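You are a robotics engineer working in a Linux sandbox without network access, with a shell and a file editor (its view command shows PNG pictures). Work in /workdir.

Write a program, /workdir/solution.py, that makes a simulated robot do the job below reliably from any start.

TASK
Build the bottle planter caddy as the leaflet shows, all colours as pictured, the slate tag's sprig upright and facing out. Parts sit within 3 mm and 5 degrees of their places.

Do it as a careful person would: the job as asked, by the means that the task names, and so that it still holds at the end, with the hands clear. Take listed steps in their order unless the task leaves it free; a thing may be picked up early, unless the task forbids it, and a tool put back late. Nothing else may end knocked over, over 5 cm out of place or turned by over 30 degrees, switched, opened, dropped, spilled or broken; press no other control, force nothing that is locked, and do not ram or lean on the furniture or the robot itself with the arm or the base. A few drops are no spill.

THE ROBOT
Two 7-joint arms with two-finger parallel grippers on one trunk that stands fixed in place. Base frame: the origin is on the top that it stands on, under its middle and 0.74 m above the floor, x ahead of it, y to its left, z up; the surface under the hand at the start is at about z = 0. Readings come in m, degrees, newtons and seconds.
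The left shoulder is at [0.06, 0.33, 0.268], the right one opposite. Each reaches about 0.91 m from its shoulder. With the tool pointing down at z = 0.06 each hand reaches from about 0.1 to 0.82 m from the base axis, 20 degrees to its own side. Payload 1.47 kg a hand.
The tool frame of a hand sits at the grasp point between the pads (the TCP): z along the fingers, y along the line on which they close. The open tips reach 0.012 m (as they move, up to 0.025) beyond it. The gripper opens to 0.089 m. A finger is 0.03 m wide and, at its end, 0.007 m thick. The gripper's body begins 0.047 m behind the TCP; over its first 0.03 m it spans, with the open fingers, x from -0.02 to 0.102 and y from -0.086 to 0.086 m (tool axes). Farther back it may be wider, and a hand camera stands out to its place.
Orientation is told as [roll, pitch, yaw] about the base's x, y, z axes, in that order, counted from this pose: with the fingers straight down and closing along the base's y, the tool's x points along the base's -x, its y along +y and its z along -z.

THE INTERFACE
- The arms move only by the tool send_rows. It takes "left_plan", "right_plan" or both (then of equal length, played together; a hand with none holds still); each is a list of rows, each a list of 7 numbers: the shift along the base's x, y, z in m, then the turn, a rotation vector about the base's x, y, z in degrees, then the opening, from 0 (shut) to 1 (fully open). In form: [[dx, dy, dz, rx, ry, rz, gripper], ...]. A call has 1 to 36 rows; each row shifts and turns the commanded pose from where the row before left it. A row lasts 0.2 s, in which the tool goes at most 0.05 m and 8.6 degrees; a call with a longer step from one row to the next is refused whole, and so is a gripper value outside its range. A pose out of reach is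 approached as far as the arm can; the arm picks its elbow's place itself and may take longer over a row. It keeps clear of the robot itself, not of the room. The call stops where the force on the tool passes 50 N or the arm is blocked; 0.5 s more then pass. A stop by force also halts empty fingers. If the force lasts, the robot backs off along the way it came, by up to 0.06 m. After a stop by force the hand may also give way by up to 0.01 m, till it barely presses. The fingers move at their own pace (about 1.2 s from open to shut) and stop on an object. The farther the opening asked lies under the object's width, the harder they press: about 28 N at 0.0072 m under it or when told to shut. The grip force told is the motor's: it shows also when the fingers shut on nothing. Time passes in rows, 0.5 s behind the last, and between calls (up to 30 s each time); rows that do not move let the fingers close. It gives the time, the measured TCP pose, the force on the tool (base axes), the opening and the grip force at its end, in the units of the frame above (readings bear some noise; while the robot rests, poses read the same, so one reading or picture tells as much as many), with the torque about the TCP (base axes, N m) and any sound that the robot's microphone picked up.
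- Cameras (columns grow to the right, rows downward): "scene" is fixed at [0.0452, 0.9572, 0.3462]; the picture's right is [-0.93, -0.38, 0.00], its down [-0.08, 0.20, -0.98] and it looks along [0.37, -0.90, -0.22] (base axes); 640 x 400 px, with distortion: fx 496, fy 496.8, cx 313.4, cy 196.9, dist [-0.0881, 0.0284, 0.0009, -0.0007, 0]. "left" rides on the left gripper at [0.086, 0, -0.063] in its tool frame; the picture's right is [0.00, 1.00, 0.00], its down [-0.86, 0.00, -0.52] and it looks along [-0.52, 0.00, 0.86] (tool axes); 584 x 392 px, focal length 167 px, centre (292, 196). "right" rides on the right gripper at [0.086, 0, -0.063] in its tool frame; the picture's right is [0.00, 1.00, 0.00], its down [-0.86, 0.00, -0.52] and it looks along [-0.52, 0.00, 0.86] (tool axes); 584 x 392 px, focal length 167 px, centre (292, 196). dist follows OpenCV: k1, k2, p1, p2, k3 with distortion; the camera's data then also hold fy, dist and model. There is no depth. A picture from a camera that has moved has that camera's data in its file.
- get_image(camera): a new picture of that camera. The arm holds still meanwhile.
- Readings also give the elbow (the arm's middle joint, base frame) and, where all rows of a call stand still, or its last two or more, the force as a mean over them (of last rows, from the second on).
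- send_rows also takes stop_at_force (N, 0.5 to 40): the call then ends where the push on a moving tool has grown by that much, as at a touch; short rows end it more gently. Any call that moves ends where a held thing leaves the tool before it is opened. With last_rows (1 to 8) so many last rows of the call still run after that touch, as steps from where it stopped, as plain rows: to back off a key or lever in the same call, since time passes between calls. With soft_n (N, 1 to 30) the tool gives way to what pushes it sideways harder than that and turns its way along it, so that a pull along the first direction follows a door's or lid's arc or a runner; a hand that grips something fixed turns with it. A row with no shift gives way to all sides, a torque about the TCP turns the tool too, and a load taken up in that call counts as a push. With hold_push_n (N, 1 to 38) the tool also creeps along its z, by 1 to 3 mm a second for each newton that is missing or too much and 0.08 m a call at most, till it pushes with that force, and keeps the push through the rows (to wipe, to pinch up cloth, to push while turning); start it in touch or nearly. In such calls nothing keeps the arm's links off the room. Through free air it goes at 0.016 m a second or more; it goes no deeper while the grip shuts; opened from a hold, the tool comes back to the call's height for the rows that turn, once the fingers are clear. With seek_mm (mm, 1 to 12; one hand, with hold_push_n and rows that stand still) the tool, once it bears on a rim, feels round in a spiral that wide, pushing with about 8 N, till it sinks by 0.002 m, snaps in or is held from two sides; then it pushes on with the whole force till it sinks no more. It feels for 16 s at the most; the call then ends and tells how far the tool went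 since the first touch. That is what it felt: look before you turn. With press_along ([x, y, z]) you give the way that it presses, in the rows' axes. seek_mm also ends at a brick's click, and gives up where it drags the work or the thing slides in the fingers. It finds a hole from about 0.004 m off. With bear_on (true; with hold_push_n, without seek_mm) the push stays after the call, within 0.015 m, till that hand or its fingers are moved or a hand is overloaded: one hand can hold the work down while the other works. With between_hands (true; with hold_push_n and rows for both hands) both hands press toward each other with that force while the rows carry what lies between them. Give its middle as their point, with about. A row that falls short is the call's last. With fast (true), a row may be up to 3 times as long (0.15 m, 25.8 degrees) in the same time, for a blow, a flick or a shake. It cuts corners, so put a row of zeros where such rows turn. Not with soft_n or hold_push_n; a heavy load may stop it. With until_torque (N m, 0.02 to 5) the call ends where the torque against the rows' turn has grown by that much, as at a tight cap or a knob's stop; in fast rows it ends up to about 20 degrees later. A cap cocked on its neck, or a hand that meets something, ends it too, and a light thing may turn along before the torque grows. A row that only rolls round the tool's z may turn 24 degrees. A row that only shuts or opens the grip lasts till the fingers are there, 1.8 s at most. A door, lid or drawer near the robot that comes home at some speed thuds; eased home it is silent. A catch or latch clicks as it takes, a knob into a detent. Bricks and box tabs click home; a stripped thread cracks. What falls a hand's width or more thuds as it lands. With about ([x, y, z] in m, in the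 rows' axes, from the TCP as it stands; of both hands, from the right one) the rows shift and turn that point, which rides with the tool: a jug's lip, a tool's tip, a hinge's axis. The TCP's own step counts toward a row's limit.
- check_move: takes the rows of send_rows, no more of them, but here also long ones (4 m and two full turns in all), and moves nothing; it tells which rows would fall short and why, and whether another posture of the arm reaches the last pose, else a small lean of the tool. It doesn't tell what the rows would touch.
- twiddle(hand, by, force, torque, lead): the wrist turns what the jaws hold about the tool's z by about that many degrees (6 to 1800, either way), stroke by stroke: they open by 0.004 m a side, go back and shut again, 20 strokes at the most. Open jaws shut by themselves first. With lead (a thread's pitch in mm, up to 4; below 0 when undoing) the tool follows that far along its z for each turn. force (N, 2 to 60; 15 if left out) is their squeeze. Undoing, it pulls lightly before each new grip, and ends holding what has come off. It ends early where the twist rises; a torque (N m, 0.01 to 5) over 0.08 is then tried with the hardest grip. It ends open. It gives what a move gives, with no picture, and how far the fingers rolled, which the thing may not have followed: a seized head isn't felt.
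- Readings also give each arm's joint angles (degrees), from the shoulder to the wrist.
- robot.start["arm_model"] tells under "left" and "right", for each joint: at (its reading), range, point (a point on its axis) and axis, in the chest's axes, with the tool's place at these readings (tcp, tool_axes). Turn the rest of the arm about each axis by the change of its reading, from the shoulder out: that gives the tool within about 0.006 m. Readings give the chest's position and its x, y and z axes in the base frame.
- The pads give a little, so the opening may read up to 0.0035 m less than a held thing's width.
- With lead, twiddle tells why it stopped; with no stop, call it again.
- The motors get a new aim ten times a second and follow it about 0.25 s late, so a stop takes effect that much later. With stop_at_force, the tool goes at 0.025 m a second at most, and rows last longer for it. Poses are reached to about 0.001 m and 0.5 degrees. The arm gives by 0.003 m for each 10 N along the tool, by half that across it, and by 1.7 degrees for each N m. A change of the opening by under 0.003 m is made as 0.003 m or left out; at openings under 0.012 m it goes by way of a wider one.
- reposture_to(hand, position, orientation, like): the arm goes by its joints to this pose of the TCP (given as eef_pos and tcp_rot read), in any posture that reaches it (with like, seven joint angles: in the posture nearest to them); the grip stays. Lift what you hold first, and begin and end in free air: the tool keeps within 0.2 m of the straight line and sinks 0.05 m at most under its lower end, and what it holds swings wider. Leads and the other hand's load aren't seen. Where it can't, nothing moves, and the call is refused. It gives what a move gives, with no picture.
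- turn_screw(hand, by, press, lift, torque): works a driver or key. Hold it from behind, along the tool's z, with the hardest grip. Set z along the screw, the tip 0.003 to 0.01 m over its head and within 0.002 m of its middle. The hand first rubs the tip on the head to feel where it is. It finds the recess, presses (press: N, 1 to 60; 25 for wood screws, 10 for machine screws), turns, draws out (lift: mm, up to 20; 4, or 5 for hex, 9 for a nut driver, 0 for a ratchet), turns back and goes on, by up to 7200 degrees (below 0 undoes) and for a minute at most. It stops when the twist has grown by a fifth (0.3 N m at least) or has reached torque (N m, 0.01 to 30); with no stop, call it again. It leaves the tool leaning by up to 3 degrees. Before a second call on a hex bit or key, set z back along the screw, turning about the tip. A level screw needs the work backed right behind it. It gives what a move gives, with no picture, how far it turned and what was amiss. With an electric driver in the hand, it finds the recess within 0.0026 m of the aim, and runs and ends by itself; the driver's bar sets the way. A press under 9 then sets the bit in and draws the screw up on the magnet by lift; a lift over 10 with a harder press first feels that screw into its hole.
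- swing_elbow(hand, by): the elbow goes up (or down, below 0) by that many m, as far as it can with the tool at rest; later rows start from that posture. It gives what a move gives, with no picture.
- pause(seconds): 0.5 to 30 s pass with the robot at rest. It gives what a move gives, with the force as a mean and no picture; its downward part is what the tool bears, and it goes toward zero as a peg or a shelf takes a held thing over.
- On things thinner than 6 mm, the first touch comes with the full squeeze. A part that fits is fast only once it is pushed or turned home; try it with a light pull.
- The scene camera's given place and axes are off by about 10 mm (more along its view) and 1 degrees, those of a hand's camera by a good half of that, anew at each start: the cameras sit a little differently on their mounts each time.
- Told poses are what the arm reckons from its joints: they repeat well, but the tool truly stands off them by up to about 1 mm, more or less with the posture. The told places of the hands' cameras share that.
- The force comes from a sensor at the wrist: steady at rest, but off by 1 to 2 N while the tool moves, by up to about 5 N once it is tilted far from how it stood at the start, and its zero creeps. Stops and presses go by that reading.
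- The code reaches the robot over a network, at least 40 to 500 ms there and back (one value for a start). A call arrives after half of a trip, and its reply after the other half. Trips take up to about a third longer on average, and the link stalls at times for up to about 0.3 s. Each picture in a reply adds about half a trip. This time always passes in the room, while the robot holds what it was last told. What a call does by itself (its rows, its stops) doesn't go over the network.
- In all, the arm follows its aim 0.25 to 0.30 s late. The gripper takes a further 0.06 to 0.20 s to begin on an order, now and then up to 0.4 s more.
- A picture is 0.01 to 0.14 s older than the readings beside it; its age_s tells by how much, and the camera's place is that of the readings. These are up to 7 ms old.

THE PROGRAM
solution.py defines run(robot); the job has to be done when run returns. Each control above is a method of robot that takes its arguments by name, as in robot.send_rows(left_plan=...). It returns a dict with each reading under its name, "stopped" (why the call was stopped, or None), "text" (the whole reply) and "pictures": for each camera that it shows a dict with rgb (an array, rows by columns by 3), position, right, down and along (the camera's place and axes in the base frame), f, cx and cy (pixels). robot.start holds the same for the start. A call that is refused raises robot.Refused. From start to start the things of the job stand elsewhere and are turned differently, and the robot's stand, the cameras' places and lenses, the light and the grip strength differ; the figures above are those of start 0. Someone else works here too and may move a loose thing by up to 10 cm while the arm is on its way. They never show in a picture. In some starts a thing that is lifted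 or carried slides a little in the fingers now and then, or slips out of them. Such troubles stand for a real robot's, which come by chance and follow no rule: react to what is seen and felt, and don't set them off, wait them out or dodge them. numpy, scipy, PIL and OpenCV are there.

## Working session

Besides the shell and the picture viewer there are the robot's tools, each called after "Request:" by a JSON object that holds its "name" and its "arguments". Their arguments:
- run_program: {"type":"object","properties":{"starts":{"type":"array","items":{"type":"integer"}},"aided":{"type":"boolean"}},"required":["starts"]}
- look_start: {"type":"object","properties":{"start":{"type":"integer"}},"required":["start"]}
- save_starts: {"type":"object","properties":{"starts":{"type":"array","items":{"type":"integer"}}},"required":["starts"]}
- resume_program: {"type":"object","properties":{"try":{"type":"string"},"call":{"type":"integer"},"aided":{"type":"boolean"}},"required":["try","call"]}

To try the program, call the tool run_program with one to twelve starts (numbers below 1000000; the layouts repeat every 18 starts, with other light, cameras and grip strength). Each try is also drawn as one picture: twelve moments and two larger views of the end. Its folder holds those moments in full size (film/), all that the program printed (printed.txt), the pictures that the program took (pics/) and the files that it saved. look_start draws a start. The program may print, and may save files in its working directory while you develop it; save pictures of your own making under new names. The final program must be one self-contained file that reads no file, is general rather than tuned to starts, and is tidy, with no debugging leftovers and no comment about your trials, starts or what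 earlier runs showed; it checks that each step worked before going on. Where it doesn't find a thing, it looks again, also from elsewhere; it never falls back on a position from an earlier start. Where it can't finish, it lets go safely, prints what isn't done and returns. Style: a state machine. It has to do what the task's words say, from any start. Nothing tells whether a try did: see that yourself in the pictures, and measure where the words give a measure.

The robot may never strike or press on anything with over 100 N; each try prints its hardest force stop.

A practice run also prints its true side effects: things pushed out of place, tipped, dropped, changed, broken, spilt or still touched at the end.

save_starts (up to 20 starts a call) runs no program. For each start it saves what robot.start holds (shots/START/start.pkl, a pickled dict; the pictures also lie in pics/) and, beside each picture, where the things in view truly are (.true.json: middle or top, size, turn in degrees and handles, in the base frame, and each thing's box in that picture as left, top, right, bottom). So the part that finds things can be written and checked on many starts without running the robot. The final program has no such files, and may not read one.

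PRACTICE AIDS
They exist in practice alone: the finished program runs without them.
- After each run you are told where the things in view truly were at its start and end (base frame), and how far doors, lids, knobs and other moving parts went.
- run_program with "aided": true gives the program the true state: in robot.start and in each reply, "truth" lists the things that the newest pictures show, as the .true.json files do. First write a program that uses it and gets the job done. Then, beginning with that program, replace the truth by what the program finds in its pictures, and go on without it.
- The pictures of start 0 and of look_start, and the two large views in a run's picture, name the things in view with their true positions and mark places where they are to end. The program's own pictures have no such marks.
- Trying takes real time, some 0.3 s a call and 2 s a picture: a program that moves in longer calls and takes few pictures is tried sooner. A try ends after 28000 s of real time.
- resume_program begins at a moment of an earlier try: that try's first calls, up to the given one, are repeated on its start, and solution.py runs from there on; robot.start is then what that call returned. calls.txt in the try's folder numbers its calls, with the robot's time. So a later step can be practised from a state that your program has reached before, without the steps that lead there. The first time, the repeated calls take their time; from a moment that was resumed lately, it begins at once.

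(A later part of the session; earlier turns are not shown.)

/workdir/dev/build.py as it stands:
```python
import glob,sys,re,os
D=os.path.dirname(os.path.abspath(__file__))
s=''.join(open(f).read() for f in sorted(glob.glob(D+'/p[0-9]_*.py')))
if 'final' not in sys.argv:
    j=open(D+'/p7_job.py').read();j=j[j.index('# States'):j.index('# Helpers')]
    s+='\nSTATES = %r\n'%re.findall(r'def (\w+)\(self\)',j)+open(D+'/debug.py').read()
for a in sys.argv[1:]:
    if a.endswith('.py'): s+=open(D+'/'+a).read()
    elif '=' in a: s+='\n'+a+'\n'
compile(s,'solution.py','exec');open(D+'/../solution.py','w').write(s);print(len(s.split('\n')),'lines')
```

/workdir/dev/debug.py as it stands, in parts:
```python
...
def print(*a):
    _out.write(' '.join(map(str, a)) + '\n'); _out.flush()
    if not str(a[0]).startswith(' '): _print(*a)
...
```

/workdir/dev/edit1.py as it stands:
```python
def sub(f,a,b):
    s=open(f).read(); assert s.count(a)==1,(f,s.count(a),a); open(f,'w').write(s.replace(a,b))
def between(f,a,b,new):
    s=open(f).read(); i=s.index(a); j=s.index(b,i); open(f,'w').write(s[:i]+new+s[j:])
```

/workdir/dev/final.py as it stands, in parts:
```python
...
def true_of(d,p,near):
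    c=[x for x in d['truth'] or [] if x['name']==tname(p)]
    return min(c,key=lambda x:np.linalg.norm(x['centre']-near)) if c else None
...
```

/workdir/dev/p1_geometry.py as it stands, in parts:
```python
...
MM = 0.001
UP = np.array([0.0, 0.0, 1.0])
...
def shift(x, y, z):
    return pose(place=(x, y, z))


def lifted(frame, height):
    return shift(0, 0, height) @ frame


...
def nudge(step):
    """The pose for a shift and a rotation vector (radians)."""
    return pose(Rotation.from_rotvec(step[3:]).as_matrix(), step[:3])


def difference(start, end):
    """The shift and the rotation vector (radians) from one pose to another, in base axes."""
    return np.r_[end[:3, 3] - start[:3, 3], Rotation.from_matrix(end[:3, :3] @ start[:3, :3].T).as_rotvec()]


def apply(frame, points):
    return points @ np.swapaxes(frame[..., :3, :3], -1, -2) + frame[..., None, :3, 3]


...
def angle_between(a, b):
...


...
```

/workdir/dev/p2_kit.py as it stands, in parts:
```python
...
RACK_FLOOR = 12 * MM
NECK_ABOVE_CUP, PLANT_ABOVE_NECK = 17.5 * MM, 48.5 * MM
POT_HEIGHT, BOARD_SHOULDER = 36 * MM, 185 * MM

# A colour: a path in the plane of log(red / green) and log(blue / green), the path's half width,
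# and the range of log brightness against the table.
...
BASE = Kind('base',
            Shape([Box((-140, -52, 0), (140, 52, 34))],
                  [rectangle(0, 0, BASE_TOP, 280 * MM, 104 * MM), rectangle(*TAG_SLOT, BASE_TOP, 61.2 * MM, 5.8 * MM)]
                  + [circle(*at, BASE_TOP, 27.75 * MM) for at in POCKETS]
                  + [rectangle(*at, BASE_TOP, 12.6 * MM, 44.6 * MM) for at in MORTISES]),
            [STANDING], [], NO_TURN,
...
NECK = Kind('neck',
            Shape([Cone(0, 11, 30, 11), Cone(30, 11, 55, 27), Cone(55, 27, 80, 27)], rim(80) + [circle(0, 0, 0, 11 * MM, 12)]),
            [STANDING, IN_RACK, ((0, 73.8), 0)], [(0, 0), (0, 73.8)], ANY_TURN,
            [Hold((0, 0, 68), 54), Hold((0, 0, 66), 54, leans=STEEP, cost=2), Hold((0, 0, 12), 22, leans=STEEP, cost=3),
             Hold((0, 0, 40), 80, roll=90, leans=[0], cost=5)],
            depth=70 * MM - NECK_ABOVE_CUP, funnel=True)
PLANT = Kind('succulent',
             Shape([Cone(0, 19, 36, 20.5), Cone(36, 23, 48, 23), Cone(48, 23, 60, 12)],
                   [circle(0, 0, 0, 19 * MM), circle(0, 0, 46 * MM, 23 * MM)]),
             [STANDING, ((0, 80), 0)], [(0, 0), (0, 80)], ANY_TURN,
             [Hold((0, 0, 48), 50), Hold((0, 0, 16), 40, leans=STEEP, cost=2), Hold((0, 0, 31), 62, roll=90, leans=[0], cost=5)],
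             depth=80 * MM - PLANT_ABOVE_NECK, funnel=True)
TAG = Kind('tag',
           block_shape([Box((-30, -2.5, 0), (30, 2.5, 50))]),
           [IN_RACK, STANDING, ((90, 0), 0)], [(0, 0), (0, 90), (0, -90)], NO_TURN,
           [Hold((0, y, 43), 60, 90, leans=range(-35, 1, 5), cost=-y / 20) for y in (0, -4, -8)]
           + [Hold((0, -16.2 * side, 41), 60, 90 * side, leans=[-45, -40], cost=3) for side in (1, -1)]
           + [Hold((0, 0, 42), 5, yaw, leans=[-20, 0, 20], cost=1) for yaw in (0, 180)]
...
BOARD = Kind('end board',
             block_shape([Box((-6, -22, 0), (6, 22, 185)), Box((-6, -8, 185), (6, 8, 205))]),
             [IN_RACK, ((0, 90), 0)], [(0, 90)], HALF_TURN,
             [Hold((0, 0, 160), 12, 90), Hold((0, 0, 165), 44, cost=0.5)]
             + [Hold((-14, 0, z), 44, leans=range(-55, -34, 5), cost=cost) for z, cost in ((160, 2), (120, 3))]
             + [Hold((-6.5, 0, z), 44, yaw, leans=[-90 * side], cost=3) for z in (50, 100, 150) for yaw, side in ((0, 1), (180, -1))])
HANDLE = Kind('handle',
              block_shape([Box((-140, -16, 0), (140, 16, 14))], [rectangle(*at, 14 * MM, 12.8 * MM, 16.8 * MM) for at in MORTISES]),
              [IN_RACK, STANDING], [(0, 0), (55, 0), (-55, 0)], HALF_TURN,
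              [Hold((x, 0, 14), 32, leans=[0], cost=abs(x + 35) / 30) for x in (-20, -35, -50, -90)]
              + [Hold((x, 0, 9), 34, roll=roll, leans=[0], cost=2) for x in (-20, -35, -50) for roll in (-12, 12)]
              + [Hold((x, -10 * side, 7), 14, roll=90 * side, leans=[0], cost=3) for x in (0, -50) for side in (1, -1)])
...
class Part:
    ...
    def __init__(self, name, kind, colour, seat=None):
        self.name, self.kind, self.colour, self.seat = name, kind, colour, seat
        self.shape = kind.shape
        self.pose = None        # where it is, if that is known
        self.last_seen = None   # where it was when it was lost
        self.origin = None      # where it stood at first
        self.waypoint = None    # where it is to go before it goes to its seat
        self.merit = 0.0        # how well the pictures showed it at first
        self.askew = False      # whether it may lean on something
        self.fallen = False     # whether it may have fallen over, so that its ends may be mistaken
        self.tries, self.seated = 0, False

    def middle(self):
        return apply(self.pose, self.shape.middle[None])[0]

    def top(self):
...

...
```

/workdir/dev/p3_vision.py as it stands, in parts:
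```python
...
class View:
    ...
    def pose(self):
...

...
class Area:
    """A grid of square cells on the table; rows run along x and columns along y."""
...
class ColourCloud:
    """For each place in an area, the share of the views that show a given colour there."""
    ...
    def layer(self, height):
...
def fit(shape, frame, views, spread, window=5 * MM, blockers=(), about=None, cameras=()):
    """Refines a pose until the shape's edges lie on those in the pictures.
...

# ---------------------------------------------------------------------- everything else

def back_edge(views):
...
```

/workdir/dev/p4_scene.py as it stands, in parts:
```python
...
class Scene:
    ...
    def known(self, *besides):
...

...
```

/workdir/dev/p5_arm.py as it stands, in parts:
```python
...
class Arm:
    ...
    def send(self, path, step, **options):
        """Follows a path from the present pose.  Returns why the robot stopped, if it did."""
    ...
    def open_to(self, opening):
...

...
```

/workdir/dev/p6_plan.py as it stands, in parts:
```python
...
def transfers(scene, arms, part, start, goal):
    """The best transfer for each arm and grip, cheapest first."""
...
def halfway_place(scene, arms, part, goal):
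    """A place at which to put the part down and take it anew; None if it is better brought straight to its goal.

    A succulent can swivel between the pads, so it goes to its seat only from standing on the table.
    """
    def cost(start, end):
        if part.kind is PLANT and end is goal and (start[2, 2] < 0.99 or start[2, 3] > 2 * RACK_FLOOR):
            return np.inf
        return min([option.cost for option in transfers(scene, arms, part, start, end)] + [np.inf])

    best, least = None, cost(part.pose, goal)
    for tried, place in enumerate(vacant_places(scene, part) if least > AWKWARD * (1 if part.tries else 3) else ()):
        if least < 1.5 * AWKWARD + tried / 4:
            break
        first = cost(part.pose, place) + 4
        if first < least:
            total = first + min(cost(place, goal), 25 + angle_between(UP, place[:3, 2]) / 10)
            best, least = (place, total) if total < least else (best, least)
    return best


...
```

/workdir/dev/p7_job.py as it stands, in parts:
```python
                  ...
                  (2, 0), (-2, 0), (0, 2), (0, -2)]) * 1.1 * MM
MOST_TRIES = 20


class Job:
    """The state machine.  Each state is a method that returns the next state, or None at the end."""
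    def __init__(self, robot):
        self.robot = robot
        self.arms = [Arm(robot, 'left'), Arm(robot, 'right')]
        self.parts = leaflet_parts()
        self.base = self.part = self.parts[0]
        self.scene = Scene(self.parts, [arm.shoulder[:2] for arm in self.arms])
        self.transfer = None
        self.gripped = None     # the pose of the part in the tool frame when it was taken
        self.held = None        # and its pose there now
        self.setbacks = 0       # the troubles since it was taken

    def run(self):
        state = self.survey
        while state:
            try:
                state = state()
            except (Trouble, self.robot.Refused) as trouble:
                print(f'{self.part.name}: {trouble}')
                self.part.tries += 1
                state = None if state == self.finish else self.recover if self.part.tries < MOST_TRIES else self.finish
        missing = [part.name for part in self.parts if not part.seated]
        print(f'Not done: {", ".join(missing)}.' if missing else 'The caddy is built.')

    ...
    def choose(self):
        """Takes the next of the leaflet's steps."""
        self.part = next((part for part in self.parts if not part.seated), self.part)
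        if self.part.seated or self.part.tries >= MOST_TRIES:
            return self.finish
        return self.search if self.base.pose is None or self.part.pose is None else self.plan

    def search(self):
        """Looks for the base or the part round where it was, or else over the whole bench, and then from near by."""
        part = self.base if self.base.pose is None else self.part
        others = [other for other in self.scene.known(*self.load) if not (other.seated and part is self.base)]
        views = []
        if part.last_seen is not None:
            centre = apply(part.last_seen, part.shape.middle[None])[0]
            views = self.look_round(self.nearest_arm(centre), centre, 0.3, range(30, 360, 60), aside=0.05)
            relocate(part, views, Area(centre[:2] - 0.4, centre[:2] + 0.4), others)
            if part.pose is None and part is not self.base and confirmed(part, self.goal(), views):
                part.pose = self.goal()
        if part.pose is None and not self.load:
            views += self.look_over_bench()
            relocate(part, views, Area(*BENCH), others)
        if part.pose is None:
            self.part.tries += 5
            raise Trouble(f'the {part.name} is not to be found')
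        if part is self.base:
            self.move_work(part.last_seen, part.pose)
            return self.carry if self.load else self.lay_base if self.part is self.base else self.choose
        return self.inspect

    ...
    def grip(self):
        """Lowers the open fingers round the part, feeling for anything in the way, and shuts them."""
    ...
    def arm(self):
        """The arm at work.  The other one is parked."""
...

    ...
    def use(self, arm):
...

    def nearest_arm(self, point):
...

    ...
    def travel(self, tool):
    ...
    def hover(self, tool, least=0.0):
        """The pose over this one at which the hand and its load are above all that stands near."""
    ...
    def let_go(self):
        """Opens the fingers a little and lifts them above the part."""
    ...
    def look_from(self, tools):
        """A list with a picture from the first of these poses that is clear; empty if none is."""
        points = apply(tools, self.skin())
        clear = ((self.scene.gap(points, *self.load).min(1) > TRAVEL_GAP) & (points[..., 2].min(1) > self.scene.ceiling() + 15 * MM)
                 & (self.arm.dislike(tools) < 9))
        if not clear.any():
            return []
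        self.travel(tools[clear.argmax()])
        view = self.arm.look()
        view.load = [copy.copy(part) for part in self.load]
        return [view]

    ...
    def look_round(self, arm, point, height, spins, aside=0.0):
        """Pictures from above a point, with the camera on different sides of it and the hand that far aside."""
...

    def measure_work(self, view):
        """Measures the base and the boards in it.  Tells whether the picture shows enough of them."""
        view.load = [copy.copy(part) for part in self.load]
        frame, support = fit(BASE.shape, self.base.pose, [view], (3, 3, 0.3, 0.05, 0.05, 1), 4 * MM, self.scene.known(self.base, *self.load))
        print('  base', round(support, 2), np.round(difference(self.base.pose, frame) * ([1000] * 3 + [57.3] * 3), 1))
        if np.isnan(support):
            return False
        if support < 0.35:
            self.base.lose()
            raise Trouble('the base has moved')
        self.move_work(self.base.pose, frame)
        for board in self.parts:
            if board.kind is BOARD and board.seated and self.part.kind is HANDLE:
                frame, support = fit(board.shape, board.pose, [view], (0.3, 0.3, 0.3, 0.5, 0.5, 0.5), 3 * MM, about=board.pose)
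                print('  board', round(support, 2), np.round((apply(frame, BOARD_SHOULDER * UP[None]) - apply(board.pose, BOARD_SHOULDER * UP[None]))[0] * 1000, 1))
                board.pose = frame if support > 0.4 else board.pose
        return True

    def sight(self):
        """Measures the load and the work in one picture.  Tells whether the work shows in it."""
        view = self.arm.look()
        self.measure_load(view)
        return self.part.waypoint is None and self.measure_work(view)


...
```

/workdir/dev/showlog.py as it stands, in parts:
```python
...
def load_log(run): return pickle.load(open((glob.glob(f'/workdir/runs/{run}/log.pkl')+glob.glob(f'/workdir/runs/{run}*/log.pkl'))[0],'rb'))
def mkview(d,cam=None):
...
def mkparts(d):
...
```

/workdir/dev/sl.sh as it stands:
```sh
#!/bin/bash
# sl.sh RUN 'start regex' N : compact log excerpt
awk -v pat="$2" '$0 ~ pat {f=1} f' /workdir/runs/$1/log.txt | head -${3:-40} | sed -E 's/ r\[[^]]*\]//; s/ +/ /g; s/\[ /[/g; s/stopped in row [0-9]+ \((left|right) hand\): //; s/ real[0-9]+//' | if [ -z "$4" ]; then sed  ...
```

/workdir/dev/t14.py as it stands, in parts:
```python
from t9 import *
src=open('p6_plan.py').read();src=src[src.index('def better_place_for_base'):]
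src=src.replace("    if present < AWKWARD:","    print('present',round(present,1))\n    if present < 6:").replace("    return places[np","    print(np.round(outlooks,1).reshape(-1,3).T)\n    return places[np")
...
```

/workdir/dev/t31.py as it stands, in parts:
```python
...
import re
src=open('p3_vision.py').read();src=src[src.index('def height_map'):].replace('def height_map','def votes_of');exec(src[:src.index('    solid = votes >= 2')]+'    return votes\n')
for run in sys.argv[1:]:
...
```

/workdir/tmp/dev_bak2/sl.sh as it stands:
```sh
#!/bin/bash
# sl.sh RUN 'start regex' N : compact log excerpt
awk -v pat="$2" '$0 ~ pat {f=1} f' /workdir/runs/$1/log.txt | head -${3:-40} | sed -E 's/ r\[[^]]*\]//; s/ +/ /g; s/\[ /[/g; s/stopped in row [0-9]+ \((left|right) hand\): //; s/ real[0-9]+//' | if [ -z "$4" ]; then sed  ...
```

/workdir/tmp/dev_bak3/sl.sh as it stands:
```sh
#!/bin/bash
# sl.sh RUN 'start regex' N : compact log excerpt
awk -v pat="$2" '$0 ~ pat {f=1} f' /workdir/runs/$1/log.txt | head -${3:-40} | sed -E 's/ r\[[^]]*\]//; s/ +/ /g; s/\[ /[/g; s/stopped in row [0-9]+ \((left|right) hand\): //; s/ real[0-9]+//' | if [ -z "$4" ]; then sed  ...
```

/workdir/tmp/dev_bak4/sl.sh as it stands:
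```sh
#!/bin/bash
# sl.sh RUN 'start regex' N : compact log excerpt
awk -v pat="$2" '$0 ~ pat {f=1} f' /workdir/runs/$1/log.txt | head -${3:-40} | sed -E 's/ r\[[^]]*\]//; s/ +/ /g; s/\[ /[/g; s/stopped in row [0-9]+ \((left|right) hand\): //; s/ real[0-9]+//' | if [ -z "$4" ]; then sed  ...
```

```bash
cd /workdir/dev && cat > e.py <<'EOF'
from edit1 import *
sub('p2_kit.py',"        self.tries, self.seated = 0, False\n","        self.tries, self.reseats, self.seated = 0, 0, False\n")
sub('p3_vision.py',"""# ---------------------------------------------------------------------- everything else
""","""def lean(part, views, blockers):
    \"\"\"By how many degrees a part leans in its funnel.  A neck is told by its edges, a succulent by the outline of its leaves.\"\"\"
    if part.kind is NECK:
        pivot = lifted(part.pose, NECK_PIVOT)
        return angle_between(UP, fit(part.shape, part.pose, views, (1, 1, 1, 8, 8, 1), blockers=blockers, about=pivot)[0][:3, 2])
    x, y, foot = part.pose[:3, 3]
    area = Area((x - 0.04, y - 0.04), (x + 0.04, y + 0.04), MM)
    leaves = ColourCloud(views, part.colour, area, blockers).layer(foot + LEAF_TIPS)
    patches = ndimage.label(ndimage.binary_opening(leaves > 0.3 * np.percentile(leaves, 90), np.ones((2, 2))))[0]
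    rosette = patches == np.bincount(patches[patches > 0], minlength=1).argmax()
    hull = cv2.moments(cv2.convexHull(np.float32(np.c_[area.x[rosette] - x, area.y[rosette] - y] / MM)))
    return np.degrees(np.arctan2(np.hypot(hull['m10'], hull['m01']) * MM, hull['m00'] * LEAF_LEVER))


# ---------------------------------------------------------------------- everything else
""")
sub('p2_kit.py',"POT_HEIGHT, BOARD_SHOULDER = 36 * MM, 185 * MM\n","POT_HEIGHT, BOARD_SHOULDER = 36 * MM, 185 * MM\nNECK_PIVOT, LEAF_TIPS, LEAF_LEVER = 66 * MM, 42 * MM, 23 * MM\n")
sub('p7_job.py',"MOST_TRIES = 20\n","AUDITS = {PLANT: NECK, TAG: PLANT, BOARD: PLANT, HANDLE: PLANT}  # before a part of one kind, those of the other are checked\nMOST_LEAN = {NECK: 3.5, PLANT: 5}\nMOST_TRIES = 20\n")
sub('p7_job.py',"        self.setbacks = 0       # the troubles since it was taken\n","        self.setbacks = 0       # the troubles since it was taken\n        self.audited = None     # the kind of part that was last checked, if there has been no trouble since\n")
sub('p7_job.py',"                self.part.tries += 1\n                state =","                self.part.tries, self.audited = self.part.tries + 1, None\n                state =")
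between('p7_job.py',"        self.part = next((part for part","    def search","""        part = self.part = next((part for part in self.parts if not part.seated), self.part)
        if part.seated or part.tries >= MOST_TRIES:
            return self.finish
        if self.base.pose is None or part.pose is None:
            return self.search
        return self.plan if part.askew or AUDITS.get(part.kind) in (None, self.audited) else self.audit

    def audit(self):
        \"\"\"Necks and succulents sit like ball joints.  Any that leans is to be seated anew, before more is built over it.\"\"\"
        self.audited, centre = AUDITS[self.part.kind], self.base.middle()
        views = self.look_round(self.nearest_arm(centre), centre, 0.2, range(30, 360, 60))
        self.measure_work(views)
        for part in self.parts:
            if part.kind is self.audited and part.reseats < 2:
                taller = [other for other in self.scene.known(part) if other.top() > part.top() - 5 * MM]
                covered = any(np.linalg.norm(other.middle() - part.middle()) < 0.05 for other in taller)
                print('  lean', part.name, covered, round(lean(part, views, taller), 1))
                if not covered and lean(part, views, taller) > MOST_LEAN[part.kind]:
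                    print(f'{part.name}: it leans')
                    part.seated, part.askew, part.reseats = False, True, part.reseats + 1
        return self.choose

""")
sub('p7_job.py',"""    def measure_work(self, view):
        \"\"\"Measures the base and the boards in it.  Tells whether the picture shows enough of them.\"\"\"
        view.load = [copy.copy(part) for part in self.load]
        frame, support = fit(BASE.shape, self.base.pose, [view],""","""    def measure_work(self, views):
        \"\"\"Measures the base and the boards in it.  Tells whether the pictures show enough of them.\"\"\"
        frame, support = fit(BASE.shape, self.base.pose, views,""")
sub('p7_job.py',"fit(board.shape, board.pose, [view], (0.3","fit(board.shape, board.pose, views, (0.3")
sub('p7_job.py',"""        return self.part.waypoint is None and self.measure_work(view)""","""        view.load = [copy.copy(part) for part in self.load]
        return self.part.waypoint is None and self.measure_work([view])""")
sub('p6_plan.py',"""    A succulent can swivel between the pads, so it goes to its seat only from standing on the table.
""","""    A succulent can swivel between the pads, so it goes to its seat only from standing on the table.
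    A handle that has fallen on the succulents is put aside, so that they can be checked.
""")
sub('p6_plan.py',"""        if part.kind is PLANT and end is goal and (start[2, 2] < 0.99 or start[2, 3] > 2 * RACK_FLOOR):
""","""        if end is goal and (part.kind is PLANT and (start[2, 2] < 0.99 or start[2, 3] > 2 * RACK_FLOOR)
                            or part.kind is HANDLE and 0.1 < start[2, 3] < 0.18):
""")
EOF
python3 e.py && cat > xnudge.py <<'EOF'

# ---- development only: tilt necks and succulents before they are audited
_choose = Job.choose
_N = {}
def _ch(self):
    r = _choose(self); kind = self.part.kind
    if kind in (PLANT, TAG, HANDLE) and kind not in _N:
        _N[kind] = 1; rng = np.random.default_rng(int(self.robot.start['pictures']['left']['rgb'].sum()) + len(_N)); was = self.part
        self.now = 'nudge'
        for p in self.parts[4:7] if kind is PLANT else self.parts[7:10]:
            if rng.random() > {PLANT: 0.6, TAG: 0.25, HANDLE: 0.3}[kind]: continue
            self.part = p; t = transfers(self.scene, self.arms, p, p.pose, p.pose)[0]; self.use(t.arm); arm = t.arm; tool = p.pose @ t.taken @ t.grip.tool
            self.transfer = t; self.travel(self.hover(tool)); arm.opening = t.grip.opening; arm.send([tool], 5 * MM); arm.open_to(0.040)
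            a = rng.uniform(0, 6.3); d = rng.uniform(4, 10) * MM
            if kind is PLANT:
                c = lifted(p.pose, NECK_PIVOT)[:3, 3]; g = np.radians(rng.uniform(3, 11))
                arm.send([shift(*c) @ nudge(np.r_[0, 0, 0, g * np.cos(a), g * np.sin(a), 0]) @ shift(*-c) @ tool], MM, stop_at_force=8)
            else:
                arm.send([shift(d * np.cos(a), d * np.sin(a), 0) @ tool], MM, stop_at_force=5)
            arm.open_to(0.066); self.let_go(); print(' NUDGE', p.name); self.audited = None
        self.part = was
        return self.choose
    return r
Job.choose = _ch
EOF
python3 build.py xnudge.py; for r in 026_start55; do W=200 ./sl.sh $r '\\[plan\\] green cup' 40; done
```

```text
2004 lines
 [plan] green cup t234
 #185 check every row is in reac
 #186 check every row is in reac
 option left 1.0 open 0.07 [[186.0, -81.0, 62.0, 321.0, 12.0, 16.0], [341.0, -44.0, 77.0, 323.0, 12.0, 16.0]]
 [approach] green cup t234
green cup: no clear way
 [recover] green cup t234
 #187 t240 l n2 d[0. 0. 10.] g89 -> p[293.4 27.9 149.8] w88.8 F[0.1 0.2 0.1] 
 [choose] green cup t240
 [plan] green cup t240
 #188 check every row is in reac
 #189 check every row is in reac
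 option left 1.1 open 0.07 [[185.0, -80.0, 62.0, 190.0, -2.0, 10.0], [339.0, -44.0, 77.0, 193.0, -2.0, 10.0]]
 [approach] green cup t240
 #190 check every row is in reac
 #191 t247 l n22 d[-200.8 119.9 0. ] g89 -> p[92.8 147.8 149.8] w88.8 F[0.1 0.8 -0.3] 
 #192 t247 l n1 d[-0.2 -0. -34.7] g89 -> p[92. 147.8 116. ] w88.8 F[0.3 -0.1 0.1] 
 #193 view 45
 seen green cup 0.3 0.33 [0.1 0.4 -0. ]
 [grip] green cup t247
 #194 t249 l n3 d[0.7 0.1 -10. ] g70 -> p[93. 147.8 105.6] w69.9 F[0.2 0.3 0.2] 
 #195 t251 l n11 d[-0.5 -0. -43.6] g70 F5 -> p[92.6 148.1 61.4] w69.9 F[-0.2 0.3 -0.3] 
 #196 t252 l n1 d[-0. -0.2 0.4] g70 F5 -> p[92.5 147.1 62.1] w69.9 F[0.1 0.1 -0.3] 
 #197 t254 l n1 d[0. 0. 0.] g42 -> p[92.5 147.3 61.9] w54.0 F[-0.1 1. 0.4] 
 #198 view 46
 #199 t256 l n11 d[0.4 -0.3 101.6] g42 -> p[93.1 147.1 163.3] w54.0 F[0.5 0.6 -1.3] 
 [carry] green cup t256
 #200 check every row is in reac
 #201 check every row is in reac
 #202 check every row is in reac
 #203 t259 l n8 d[212.7 -52. 0. ] g42 -> p[306. 95.2 163.6] w54.0 F[0.5 0.5 -1. ] 
 #204 reposture_to l -> p[305.6 95.2 164. ] 
 #205 view 47
 held green cup [80 75 30 25 27 29 27 45 80] 0 [0.2 -0.4 -0.3 0.2 -0.1 -0. ]
 base 0.96 [-0.3 0.2 -0. -0. -0. 0. ]
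 [seat] green cup t260
 #206 t261 l n1 d[-0.5 0.1 0. ] g42 F5 -> p[305.6 95.7 163.6] w54.0 F[0.3 0.7 -1.2] 
 #207 t262 l n1 d[-0.4 -0.4 0.3] g42 F5 -> p[304.7 94.7 164.2] w54.0 F[0.5 0.4 -1.1] 
 #208 t262 l n1 d[0.3 0.5 -0.1] g42 F5 -> p[305.1 95.2 163.7] w54.0 F[0.5 0.1 -1.1] 
 #209 t263 l n1 d[0.1 0. 0.2] g42 F5 -> p[305.5 95. 164.5] w54.0 F[0.2 0.5 -1.1] 
```

```bash
cd /workdir/dev && W=200 ./sl.sh 026_start56 '\\[plan\\] yellow succ' 90 | grep -v 'check every'
```

```text
 [plan] yellow succulent t896
 #502 t903 l n5 d[0. -0. 188.7] g89 -> p[284.7 53.2 379.2] w88.8 F[0.1 0.4 1.1] 
 #503 t908 l n20 d[-199.3 565.9 0.8] g89 -> p[85.2 618.6 380.2] w88.8 F[0.1 0.2 1.4] 
 #504 reposture_to l -> p[85.5 618.2 380.5] 
 #505 reposture_to l -> p[85.5 618.2 380.7] 
 #506 reposture_to l -> p[85.4 617.8 380.5] 
 #507 t915 l n5 d[15.7 180.6 -0.5] g89 -> p[100.7 798.9 380.3] w88.8 F[0.4 0.4 1.1] 
 #508 t917 r n5 d[-15.1 180.3 0. ] g89 -> p[84.7 -618.5 380.4] w88.8 F[0.7 0.7 -0.6] 
 #509 reposture_to r -> p[85.1 -618.5 380.6] 
 option right 2.9 open 0.066 [[235.0, 94.0, 62.0, 166.0, 0.0, 0.0], [380.0, 55.0, 140.0, 178.0, -0.0, 0.0]]
 [approach] yellow succulent t919
yellow succulent: no clear way
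 [recover] yellow succulent t919
 #512 t923 r n2 d[0. 0. 10.] g89 -> p[85. -618.6 390.4] w88.8 F[0.9 0.8 -0.6] 
 [choose] yellow succulent t923
 [plan] yellow succulent t923
 option right 2.6 open 0.066 [[235.0, 94.0, 62.0, 26.0, 0.0, 0.0], [380.0, 55.0, 140.0, 38.0, -0.0, 0.0]]
 [approach] yellow succulent t923
 #516 t934 r n21 d[-41.2 523.4 0. ] g89 -> p[43.2 -94.9 390.3] w88.8 F[1.1 1.2 -0.5] 
 #517 reposture_to r -> p[42.7 -94.8 390.2] 
 #518 reposture_to r -> p[42.6 -94.7 390.3] 
 #519 reposture_to r -> p[42.9 -94.5 390.5] 
 #520 t943 r n8 d[0.9 -0.7 -278.3] g89 -> p[43.9 -94.8 112.3] w88.8 F[1.1 0.9 -0.6] 
 #521 reposture_to r -> p[43.9 -94.3 112.2] 
 #522 view 111
 seen yellow succulent 0.31 0.46 [-0. -0. 0.2]
 [grip] yellow succulent t945
 #523 t948 r n3 d[-0. -0.8 -10. ] g66 -> p[44.1 -95.9 102.2] w66.0 F[1.2 1. -0.5] 
 #524 t951 r n11 d[-0.4 0.7 -40.2] g66 F5 -> p[43.6 -94.9 62.2] w66.0 F[1. 0.8 -0.4] 
 #525 t953 r n1 d[0. 0. 0.] g38 -> p[43.6 -95. 62.4] w50.7 F[0.8 0.8 0.2] 
 #526 view 112
 #527 t957 r n10 d[0.1 0.1 97.9] g38 -> p[43.2 -94.9 160.4] w50.7 F[0.9 0.9 -0.9] 
 [carry] yellow succulent t957
yellow succulent: no clear way
 [recover] yellow succulent t957
 #528 t960 r n5 d[0.1 0.1 46.5] g38 -> p[43.4 -95. 206.5] w50.7 F[0.7 1.2 -0.8] 
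 [carry] yellow succulent t960
 #532 t966 r n17 d[232.5 77.6 0. ] g38 -> p[276.3 -16.7 206.9] w50.7 F[0.8 1.2 -0.3] 
 #533 reposture_to r -> p[276.2 -17.1 206.7] 
 #534 t969 r n1 d[-0.3 -0.3 -20.3] g38 -> p[276.1 -17.3 186.7] w50.7 F[0.6 1.1 -0.8] 
 #535 view 113
 base 0.76 [-0.2 1. -0. 0. -0. 0.1]
 [seat] yellow succulent t969
 #536 t971 r n3 d[-0.3 0.9 -9.3] g38 F4 -> p[275.7 -16.1 177.2] w50.7 F[0.4 1.3 -0.3] 
 #537 view 114
 base 0.73 [0.1 0.1 -0. 0. -0. -0. ]
 #538 t973 r n1 d[0.1 -0. 0. ] g38 F5 -> p[275.8 -16. 177.3] w50.7 F[0.5 1.4 -0.7] 
 #539 t982 r n36 d[0.1 -0.2 -35.5] g38 F3 -> p[276.3 -16.8 142.9] w50.7 F[0.7 0.3 -0.3] touch; the commanded pose now lies on the row's line, as f
 #540 t985 r n12 d[0. 0. 0.] g38 press -> p[276.1 -17.5 142.5] w50.7 F[0.9 0.2 3. ] 
 #541 view 115
 seated? 2.9 2.6
 [release] yellow succulent t985
 #542 t988 r n1 d[0. 0. 0.] g59 -> p[276.2 -17.4 140.3] w59.7 F[0.7 0.9 -0.2] 
 #543 t990 r n6 d[0. 0. 50.9] g59 -> p[275.4 -17.9 191.7] w59.7 F[0.8 1.4 -0.4] 
 [verify] yellow succulent t990
 #544 view 116
 check yellow succulent 1 1.0 0.52 0.34
 [choose] yellow succulent t990
 [plan] slate tag t990
 #546 t996 r n5 d[-0. 0. 188.3] g89 -> p[275.5 -18.5 379.4] w88.5 F[0.9 0.9 -0.6] 
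 #547 t1001 r n21 d[-190.1 -600.2 0.6] g89 -> p[85.3 -617.9 380.5] w88.5 F[1.1 1.3 -0.2] 
 #548 reposture_to r -> p[85. -617.6 380.6] 
 #549 reposture_to r -> p[85.1 -617. 380.7] 
 #550 reposture_to r -> p[85.4 -616.5 381. ] 
 #551 t1009 r n5 d[15.7 -181.5 -1. ] g89 -> p[100.7 -797.9 380.7] w88.5 F[1. 1.1 -0.1] 
 #552 t1011 l n5 d[-15.6 -179.8 0. ] g89 -> p[85.6 617.7 379.7] w88.8 F[-0.1 -0.2 0.8] 
 #553 check left hand would fall(row 9: the arm would meet the other arm; short by 0.003 m and 0.0 degrees; no clear posture reaches the last pose from here; it does with the tool turned by [-9.0, 11.
 #554 check left hand would fall(row 10: the arm would meet the other arm; short by 0.052 m and 0.0 degrees; another posture of the arm reaches the last pose)
 #556 t1016 l n1 d[-0.2 1.4 0.3] g89 -> p[85.3 619.4 380.5] w88.8 F[0.1 0.2 1.1] 
 #557 t1018 l n5 d[15.8 179. -0.5] g89 -> p[100.7 799.1 380.5] w88.8 F[0. 0.2 1.9] 
 #558 t1020 r n5 d[-15.5 179.2 0. ] g89 -> p[85.6 -619.9 380.6] w88.5 F[0.7 1.2 -0.1] 
 option right 15.7 open 0.067 [[214.0, 26.0, 66.0, 332.0, -2.0, -4.0], [425.0, 67.0, 68.0, 287.0, -5.0, -1.0]]
 [approach] slate tag t1020
 #562 t1030 r n36 d[179.1 365.8 -0. ] g89 -> p[264.4 -254.2 380.5] w88.5 F[0.8 0.8 -0.2] 
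 #563 t1032 r n2 d[-12.4 18.7 0. ] g89 -> p[252.1 -235.3 380.1] w88.5 F[1.2 1.1 -0.1] 
 #564 t1035 r n7 d[0.2 -0.1 -266.8] g89 -> p[252. -234.7 113. ] w88.5 F[0.8 1.1 -0.2] 
```

```bash
cd /workdir/dev && W=150 ./sl.sh 026_start52 '\\[plan\\] slate tag' 420 | grep -v 'check every' | grep -E 'held|base|seated|touch|\[|slate' | grep -vE 'F5 ->.*\] $' | head -120
```

```text
 [plan] slate tag t847
 option left 8.8 open 0.076 [[260.0, -30.0, 65.0, 30.0, 8.0, -13.0], [221.0, 43.0, 66.0, 53.0, 12.0, -9.0]]
 [approach] slate tag t847
 #556 t852 l n2 d[0. 0. 60.] g89 -> p[287.6 545.4 250.3] w88.8 F[0. -0.1 0.7] 
 #557 t859 l n30 d[-2.8 -345.9 -0. ] g89 -> p[284.9 199.4 249.9] w88.8 F[0. 0.3 0.7] 
 #558 t861 l n4 d[-0.1 0.1 -134.2] g89 -> p[285.3 200.1 115.8] w88.8 F[0.4 0.5 0.5] 
 seen slate tag 0.54 0.44 [0.3 0.6 -1. ]
 [grip] slate tag t861
 #560 t862 l n3 d[-0.2 0.1 -10. ] g76 -> p[284.9 200.3 105.9] w75.9 F[0.2 0.1 0.7] 
 #562 t867 l n1 d[0. 0. 0.] g48 -> p[285.3 199.7 64.8] w60.0 F[0.4 0.4 1.5] 
 #564 t870 l n9 d[0. 0.1 89.6] g48 -> p[284.6 199.8 154.9] w60.0 F[0.1 0.2 0. ] 
 [carry] slate tag t870
 #568 t872 l n2 d[0. 0. 40.] g48 -> p[284.8 199.6 194.5] w60.0 F[0.1 0.1 0.1] 
 #569 t876 l n14 d[-62.2 280. 0.4] g48 -> p[222.6 479.2 195. ] w60.0 F[0.3 0. 0.2] 
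 #570 t877 l n2 d[0. 0.4 -40.6] g48 -> p[222.8 479.7 154. ] w60.0 F[0.1 0.3 0.3] 
 held slate tag [73 74 30 41 37 46 41 47 73] 1 [-0.9 0.3 1. -0.1 -0.3 -0. ]
 base 0.94 [0.3 0.2 -0.2 0. -0. 0.1]
 [seat] slate tag t877
 #573 t882 l n16 d[-0.2 -0.4 -60.4] g48 F4 -> p[223.4 479.6 93.6] w60.0 F[-0.1 0.2 0.2] 
 held slate tag [85 73 45 55 53 50 54 46 84] 0 [-0.8 0.2 0.8 -0.1 -0.5 -0. ]
 base 0.94 [0.1 0.4 -0.1 0. -0. -0. ]
 #576 t886 l n30 d[-0.2 0.1 -29. ] g48 F3 -> p[223.7 479.3 87.1] w60.0 F[-0.2 0.2 0.9] touch; the commanded pose now lies on the row's line, as far
 held slate tag [82 53 37 43 52 48 49 47 82] 8 [-0.8 0.3 0.7 -0.1 -0.2 -0. ]
 seated? 19.8 19.8
 #578 t888 l n2 d[0. 0. 5.2] g48 -> p[223.4 479.2 92.1] w60.0 F[0.1 0.2 0.1] 
 held slate tag [86 47 42 51 51 50 50 50 86] 0 [-0.7 0.4 0.7 -0.1 -0.3 -0. ]
 base 0.95 [-0.2 -0.1 0.2 0. -0. 0. ]
 #584 t895 l n28 d[-0.3 -0.1 -27.8] g48 F3 -> p[223.3 480.8 85.9] w60.0 F[-0.3 0.7 0.2] touch; the commanded pose now lies on the row's line, as far
 held slate tag [79 79 39 50 56 48 53 43 79] 1 [-0.3 0.3 0.9 -0.1 -0.1 -0. ]
 seated? 18.2 18.1
 #586 t897 l n3 d[0. 0. 6.9] g48 -> p[223.3 480.4 93. ] w60.0 F[-0.1 0.3 0. ] 
 held slate tag [85 74 41 53 64 50 56 53 85] 0 [-0.7 0.2 0.5 -0.1 -0.4 -0. ]
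 base 0.94 [0.2 -0.2 -0. 0. -0. 0. ]
 #592 t904 l n29 d[0.1 -0.2 -28.9] g48 F3 -> p[223.7 478.9 87. ] w60.0 F[-0.1 0.1 0.9] touch; the commanded pose now lies on the row's line, as far
 held slate tag [82 56 38 50 57 47 53 48 82] 8 [-0.4 0.5 0.6 -0.1 0.1 -0. ]
 seated? 19.8 19.6
 #594 t906 l n2 d[0. 0. 5.4] g48 -> p[223.3 478.6 92.5] w60.0 F[-0.1 0.1 0. ] 
 held slate tag [78 44 40 45 53 52 55 44 78] 8 [-0.6 0.2 0.8 -0. -0.1 -0. ]
 base 0.95 [0.1 -0.1 0.1 0. -0. -0. ]
 #599 t911 l n28 d[-0. -0.1 -27.6] g48 F3 -> p[222.5 479.4 86.8] w60.0 F[0.1 -0.2 0.9] touch; the commanded pose now lies on the row's line, as far
 held slate tag [83 58 45 51 59 50 51 49 83] 0 [-0.3 0.2 0.5 -0. 0.2 -0. ]
 seated? 19.4 19.4
 #601 t913 l n2 d[0. 0. 5.6] g48 -> p[222.1 479.1 92.2] w60.0 F[0.2 0.1 0. ] 
 held slate tag [82 40 42 46 55 49 47 47 83] 8 [-0.5 0.3 0.9 -0.1 0.2 -0. ]
 base 0.94 [-0.2 0.2 -0.2 0. -0. -0. ]
 #604 t917 l n29 d[0.1 -0.2 -28.2] g48 F3 -> p[224.6 479.5 86.9] w60.0 F[-0.1 0.1 0.7] touch; the commanded pose now lies on the row's line, as far
 held slate tag [80 82 41 47 53 51 46 41 80] 1 [-0.6 0. 0.8 -0. -0.1 -0. ]
 seated? 19.6 19.4
 #606 t918 l n2 d[0. 0. 5.6] g48 -> p[224.4 479.4 92.9] w60.0 F[0. -0.3 0. ] 
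 held slate tag [80 73 43 51 56 50 48 47 81] 8 [-1.2 0.2 0.8 -0.1 -0.5 -0. ]
 base 0.95 [-0.1 0.1 0.1 0. -0. -0. ]
 #612 t926 l n29 d[0.3 -1.1 -28.8] g48 F3 -> p[221.7 481.1 86.1] w60.0 F[0.3 -0.2 0.5] touch; the commanded pose now lies on the row's line, as far
 held slate tag [82 56 39 45 53 43 49 44 82] 8 [-0.5 0.5 0.8 -0.1 0.1 -0. ]
 seated? 18.7 18.6
 #614 t927 l n3 d[0. 0. 6.4] g48 -> p[221.5 480.9 92.4] w60.0 F[0.2 0.1 0. ] 
 held slate tag [78 70 37 47 53 48 50 46 80] 8 [-1.2 0.4 0.6 -0.1 -0.3 -0. ]
 base 0.94 [0.1 -0.1 0.2 0. -0. -0.1]
 #620 t934 l n28 d[-0. 0.7 -27.5] g48 F3 -> p[225. 477.4 86.9] w60.0 F[0.2 0.3 1.2] touch; the commanded pose now lies on the row's line, as far
 held slate tag [79 45 41 45 57 49 42 43 80] 8 [-0.4 0.6 0.5 -0.2 0.3 -0. ]
 seated? 19.6 19.4
 #622 t936 l n2 d[0. 0. 5.6] g48 -> p[224.5 477.5 92.3] w60.0 F[0.1 -0.1 0.1] 
 held slate tag [84 59 41 53 55 49 48 46 84] 8 [-0.7 0.6 0.8 -0.2 0.1 -0. ]
 base 0.94 [-0.2 -0.2 -0.2 0. -0. 0.1]
 #626 t940 l n28 d[0.2 0.4 -27.5] g48 F3 -> p[223.9 480.6 86.8] w60.0 F[-0.1 -0.1 0.7] touch; the commanded pose now lies on the row's line, as far
 held slate tag [80 52 40 49 62 50 47 45 79] 0 [-0. 0.3 0.5 -0.1 0.3 -0. ]
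 seated? 19.5 19.4
 #628 t942 l n2 d[0. 0. 5.6] g48 -> p[223.9 480.3 92. ] w60.0 F[0.1 0.1 -0.1] 
 held slate tag [83 72 40 52 54 50 49 47 83] 0 [-0.7 0.3 0.6 -0.1 -0.6 -0. ]
 base 0.93 [0.1 0. -0. 0. -0. -0.1]
 #633 t948 l n29 d[0.3 0. -28. ] g48 F3 -> p[221.7 478.2 86.9] w60.0 F[0.2 0.1 0.8] touch; the commanded pose now lies on the row's line, as far
 held slate tag [79 56 35 49 59 49 52 47 80] 8 [-0.4 0.4 0.4 -0.1 -0.1 -0. ]
 seated? 19.7 19.6
 #635 t950 l n2 d[0. 0. 5.4] g48 -> p[222. 478.4 92.6] w60.0 F[0. 0.2 0. ] 
 held slate tag [87 62 43 52 56 54 53 49 87] 0 [-0.5 0.4 0.6 -0.1 -0.1 -0. ]
 base 0.94 [0.2 0. 0.1 0. -0. 0.1]
 #641 t957 l n29 d[-0.1 0.5 -28.3] g48 F3 -> p[222.9 480.9 85.9] w60.0 F[-0.3 0.1 0.1] touch; the commanded pose now lies on the row's line, as far
 held slate tag [77 77 41 45 53 47 52 44 79] 8 [-0.5 0.5 0.7 -0.2 0.2 -0. ]
 seated? 18.5 18.4
 #643 t958 l n3 d[0. 0. 6.6] g48 -> p[223.2 481.3 92.7] w60.0 F[0.2 0.2 0.1] 
 held slate tag [82 74 38 50 59 48 48 46 82] 8 [-0.7 0.5 0.7 -0.1 -0. -0. ]
 base 0.95 [-0.2 0.1 -0.1 0. -0. -0. ]
 #649 t966 l n28 d[0.2 0.1 -27.7] g48 F3 -> p[223.4 477.1 87. ] w60.0 F[0.1 0.4 0.8] touch; the commanded pose now lies on the row's line, as far
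 held slate tag [82 60 45 53 53 51 52 47 82] 8 [-0.1 0.1 0.6 -0. 0.5 -0. ]
 seated? 19.8 19.6
 #651 t967 l n2 d[0. 0. 5.4] g48 -> p[223.4 476.7 92.5] w60.0 F[0.3 -0.1 0.3] 
 held slate tag [82 67 41 47 56 50 49 48 84] 8 [-0.5 0.4 1.2 -0.1 0.2 -0.1]
 base 0.94 [-0. -0.3 -0.1 0. -0. 0. ]
 #655 t973 l n28 d[-0.1 -0. -27.6] g48 F3 -> p[220.8 478.5 86.8] w60.0 F[0.3 0. 1.1] touch; the commanded pose now lies on the row's line, as far
 held slate tag [80 55 42 50 57 49 47 45 80] 8 [-0.2 0. 0.9 0.1 0.5 -0.1]
 seated? 19.3 19.2
 #657 t974 l n2 d[0. 0. 5.8] g48 -> p[220.8 478.3 92.7] w60.0 F[0.2 0.1 -0.1] 
 held slate tag [86 69 41 44 51 48 46 45 86] 8 [0.3 0.1 0.9 0. 1.3 -0.1]
 base 0.95 [-0.2 0.4 -0.2 0. -0. -0.1]
 #663 t981 l n29 d[0.4 -1.1 -28.3] g48 F3 -> p[224.9 479. 86.4] w60.0 F[-0.5 0.8 0.6] touch; the commanded pose now lies on the row's line, as far
 held slate tag [82 84 40 51 59 48 47 47 79] 1 [-0.3 0.2 0.6 -0. -0. -0. ]
 seated? 19.6 19.2
 #665 t983 l n2 d[0. 0. 5.8] g48 -> p[224.9 478.8 92.4] w60.0 F[0. -0.2 -0.2] 
slate tag: it does not go in
 [recover] slate tag t983
 #666 t985 l n7 d[0. -0.7 62.2] g48 -> p[224.1 477.5 154.9] w60.0 F[0. 0.4 0.2] 
 [carry] slate tag t985
 #670 t987 l n2 d[0. 0. 40.] g48 -> p[224.4 477.9 194.3] w60.0 F[-0.3 0. 0.1] 
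 #671 reposture_to l -> p[224.5 477.7 194.6] 
 #672 reposture_to l -> p[224.7 477.7 195.3] 
 #673 t991 l n1 d[-2.3 1.9 -0.4] g48 -> p[222.8 479.7 194.8] w60.0 F[0. 0.3 0.1] 
 #674 t992 l n2 d[-0.4 -0.1 -39.9] g48 -> p[221.5 479.5 154.9] w60.0 F[-0.2 0.1 0.3] 
 #675 reposture_to l -> p[221.5 479.2 155.3] 
 held slate tag [79 79 38 41 49 48 48 46 75] 0 [-0.7 -0.1 0.7 0. -0.3 -0. ]
 base 0.93 [0.6 -0.2 0.2 0. -0. 0.1]
 [seat] slate tag t993
 #681 t1002 l n16 d[-0.4 0.2 -61.3] g48 F4 -> p[222.5 479.1 93.7] w60.0 F[0.2 0. 0.4] 
 held slate tag [87 72 42 51 58 54 53 50 86] 0 [-0.9 0.3 0.5 -0.1 -0.7 -0. ]
 base 0.94 [-0.4 0.2 0.1 0. -0. 0.1]
 #687 t1010 l n30 d[-0.2 -0.2 -29.4] g48 F3 -> p[222.9 479.9 86.8] w60.0 F[-0.2 0.3 1.3] touch; the commanded pose now lies on the row's line, as far
 held slate tag [82 82 39 48 54 47 53 47 82] 8 [-0.2 0.5 0.7 -0.1 -0.1 -0. ]
 seated? 19.1 19.2
 #689 t1011 l n2 d[0. 0. 5.8] g48 -> p[222.6 479.7 92.9] w60.0 F[-0.2 0.1 0.1] 
 held slate tag [81 74 44 48 57 51 57 47 89] 8 [1. 0.4 0.1 -0.1 1.7 -0. ]
 base 0.95 [-0.2 -0.1 -0. -0. -0. -0. ]
 #692 t1015 l n29 d[0.1 -0.1 -28.5] g48 F3 -> p[222.4 479.7 84.9] w60.0 F[0. -0.2 0.1] touch; the commanded pose now lies on the row's line, as fa
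```

```bash
cd /workdir/dev && cat > t42.py <<'EOF'
from final import *
L=load_log(sys.argv[1]);k=int(sys.argv[2])
yaw=lambda T:np.degrees(np.arctan2(T[1,0],T[0,0]))
for i,d in enumerate(L['views']):
    if d['part']==k and d['state'] in('approach','grip','carry','seat','verify'):
        P=mkparts(d);p=P[k];v=mkview(d);T=d['tool']@d['held'] if d['held'] is not None else p.pose
        x=true_of(d,p,p.middle());b=true_of(d,P[0],P[0].middle())
        f,s=fit(p.shape,T,[v],(1.5,1.5,2,2,2,2),3*MM,about=d['tool']) if d['held'] is not None else (T,0)
        print(i,d['n'],d['state'],'bel yaw %.1f free %.1f (%.2f) base %.1f'%(yaw(T),yaw(f),s,yaw(P[0].pose)),'true',x and (x['yaw'],x['tilt'],np.round((x['centre']-apply(T,p.shape.middle[None])[0])*1e3,1)),b and (b['yaw'],np.round((b['centre']-P[0].middle())*1e3,1)), 'freefit',np.round(difference(T,f)*([1e3]*3+[57.3]*3),1))
EOF
python3 t42.py 026_start52 10 | awk 'NR<8 || NR%5==0 || NR>52'
```

```text
115 559 approach bel yaw -90.0 free -90.0 (0.00) base 6.0 true (-90.0, 0, array([-0.8,  0.6,  0.5])) (6.0, array([-0.5,  0.1,  1.3])) freefit [0. 0. 0. 0. 0. 0.]
116 563 grip bel yaw -90.2 free -90.2 (0.00) base 6.0 true (-90.0, 0, array([-1.1, -0. ,  1.5])) (6.0, array([-0.5,  0.1,  1.3])) freefit [0. 0. 0. 0. 0. 0.]
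117 571 carry bel yaw 5.9 free 6.1 (0.77) base 6.0 true (6.0, 0, array([ 0.2, -0.4,  1.3])) (6.0, array([-0.5,  0.1,  1.3])) freefit [-0.6  1.1 -0.7  0.2  0.1  0.3]
118 574 seat bel yaw 6.0 free 6.0 (0.85) base 6.1 true (6.0, 1, array([-0.1, -2. ,  2.5])) (6.0, array([-0.7, -0.1,  1.5])) freefit [0.  0.  0.1 0.1 0.  0. ]
119 577 seat bel yaw 5.9 free 5.9 (0.82) base 6.1 true (6.0, 1, array([ 0.7, -1.3,  1.9])) (6.0, array([-0.8, -0.5,  1.6])) freefit [-0.1 -0.1  0.  -0.5 -0.  -0. ]
120 579 seat bel yaw 5.9 free 6.0 (0.87) base 6.1 true (6.0, 1, array([ 0. , -1.3,  1.8])) (6.0, array([-0.8, -0.5,  1.6])) freefit [-0.2  0.  -0.2 -0.  -0.   0. ]
121 585 seat bel yaw 6.5 free 6.4 (0.80) base 6.1 true (7.0, 1, array([ 0.1, -2. ,  2. ])) (6.0, array([-0.6, -0.4,  1.5])) freefit [ 0.1 -0.5 -0.3 -0.7 -0.1 -0.1]
124 595 seat bel yaw 5.9 free 5.8 (0.80) base 6.2 true (6.0, 1, array([ 0.4, -1.6,  2.3])) (6.0, array([-0.8, -0.2,  1.5])) freefit [ 0.3  0.3 -0.1  0.3 -0.2 -0.1]
129 613 seat bel yaw 6.3 free 6.4 (0.83) base 6.1 true (6.0, 1, array([-0.4, -1.7,  1.8])) (6.0, array([-0.6, -0.5,  1.5])) freefit [-0.2 -0.8 -0.2 -0.9 -0.1  0.1]
134 629 seat bel yaw 5.8 free 5.9 (0.82) base 6.1 true (6.0, 0, array([ 0.3, -1.4,  1.8])) (6.0, array([-0.4, -0.2,  1.5])) freefit [-0.2  0.8  0.   0.7  0.1  0.1]
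139 650 seat bel yaw 5.9 free 5.7 (0.83) base 6.1 true (6.0, 0, array([ 0.3, -1.5,  1.9])) (6.0, array([-0.5, -0.3,  1.5])) freefit [ 0.6 -0.6 -0.1 -0.8 -0.3 -0.1]
144 676 carry bel yaw 5.8 free 5.7 (0.79) base 6.0 true (6.0, 0, array([ 0.7, -1.3,  1.5])) (6.0, array([-0.2, -0.4,  1.7])) freefit [ 0.3  0.6 -0.1  0.2 -0.3 -0.1]
149 695 seat bel yaw 6.4 free 6.6 (0.83) base 6.1 true (7.0, 1, array([-0.1, -1.8,  1.9])) (6.0, array([-0.2, -0.3,  1.5])) freefit [-0.2  1.2  0.1  1.3  0.2  0.2]
154 715 seat bel yaw 6.0 free 6.0 (0.80) base 6.0 true (6.0, 0, array([-0. , -1.8,  1.8])) (6.0, array([-0.1, -0.3,  1.7])) freefit [ 0.1  0.  -0.5 -0.4 -0.1  0. ]
159 731 seat bel yaw 6.3 free 6.2 (0.83) base 6.0 true (6.0, 0, array([ 0.6, -2.3,  1.9])) (6.0, array([-0.3, -0.2,  1.6])) freefit [-0.   0.4 -0.3  0.5 -0.1 -0.1]
164 751 seat bel yaw 6.2 free 6.4 (0.82) base 6.0 true (6.0, 0, array([ 0.4, -2.1,  2.2])) (6.0, array([ 0.1, -0.4,  1.6])) freefit [ 0.1 -0.4  0.1 -0.6 -0.3  0.2]
167 761 seat bel yaw 6.1 free 6.1 (0.86) base 6.1 true (6.0, 0, array([ 0.2, -0.5,  2.6])) (6.0, array([-0.2, -0.4,  1.6])) freefit [-0.   1.   0.1  0.6 -0.1 -0. ]
168 765 seat bel yaw 6.1 free 6.3 (0.80) base 6.1 true (6.0, 0, array([ 0.9, -1.5,  1.9])) (6.0, array([-0.2, -0.4,  1.6])) freefit [ 0.1 -0.5 -0.2 -0.7 -0.2  0.1]
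169 767 seat bel yaw 6.1 free 6.1 (0.79) base 6.1 true (6.0, 1, array([ 1. , -1.8,  1.6])) (6.0, array([-0.2, -0.4,  1.6])) freefit [ 0.1  0.4 -0.2  0.3 -0.2 -0. ]
170 773 seat bel yaw 6.1 free 6.2 (0.80) base 6.0 true (6.0, 1, array([ 0.3, -1.7,  2.2])) (6.0, array([-0.1, -0.3,  1.5])) freefit [-0.2 -0.5 -0.1 -0.7  0.1  0.1]
171 784 carry bel yaw 6.1 free 6.0 (0.69) base 6.0 true (6.0, 0, array([ 0.3, -1.7,  2.6])) (6.0, array([-0.1, -0.3,  1.5])) freefit [ 0.1  0.5  0.1  0.2 -0.3 -0.1]
172 790 seat bel yaw 6.1 free 6.4 (0.89) base 6.0 true (6.0, 1, array([ 0.4, -1.9,  2.7])) (6.0, array([-0.7, -0.1,  1.5])) freefit [-0.3 -0.   0.3 -0.  -0.   0.2]
173 797 seat bel yaw 6.2 free 6.5 (0.72) base 6.0 true (6.0, 1, array([-0.2, -1.7,  1.6])) (6.0, array([-0.4, -0.2,  1.4])) freefit [-0.4 -0.5 -1.  -0.6 -0.   0.3]
174 800 verify bel yaw 6.0 free 6.0 (0.00) base 6.0 true (6.0, 0, array([ 0.5, -0.4,  1.3])) (6.0, array([-0.4, -0.2,  1.4])) freefit [0. 0. 0. 0. 0. 0.]
```

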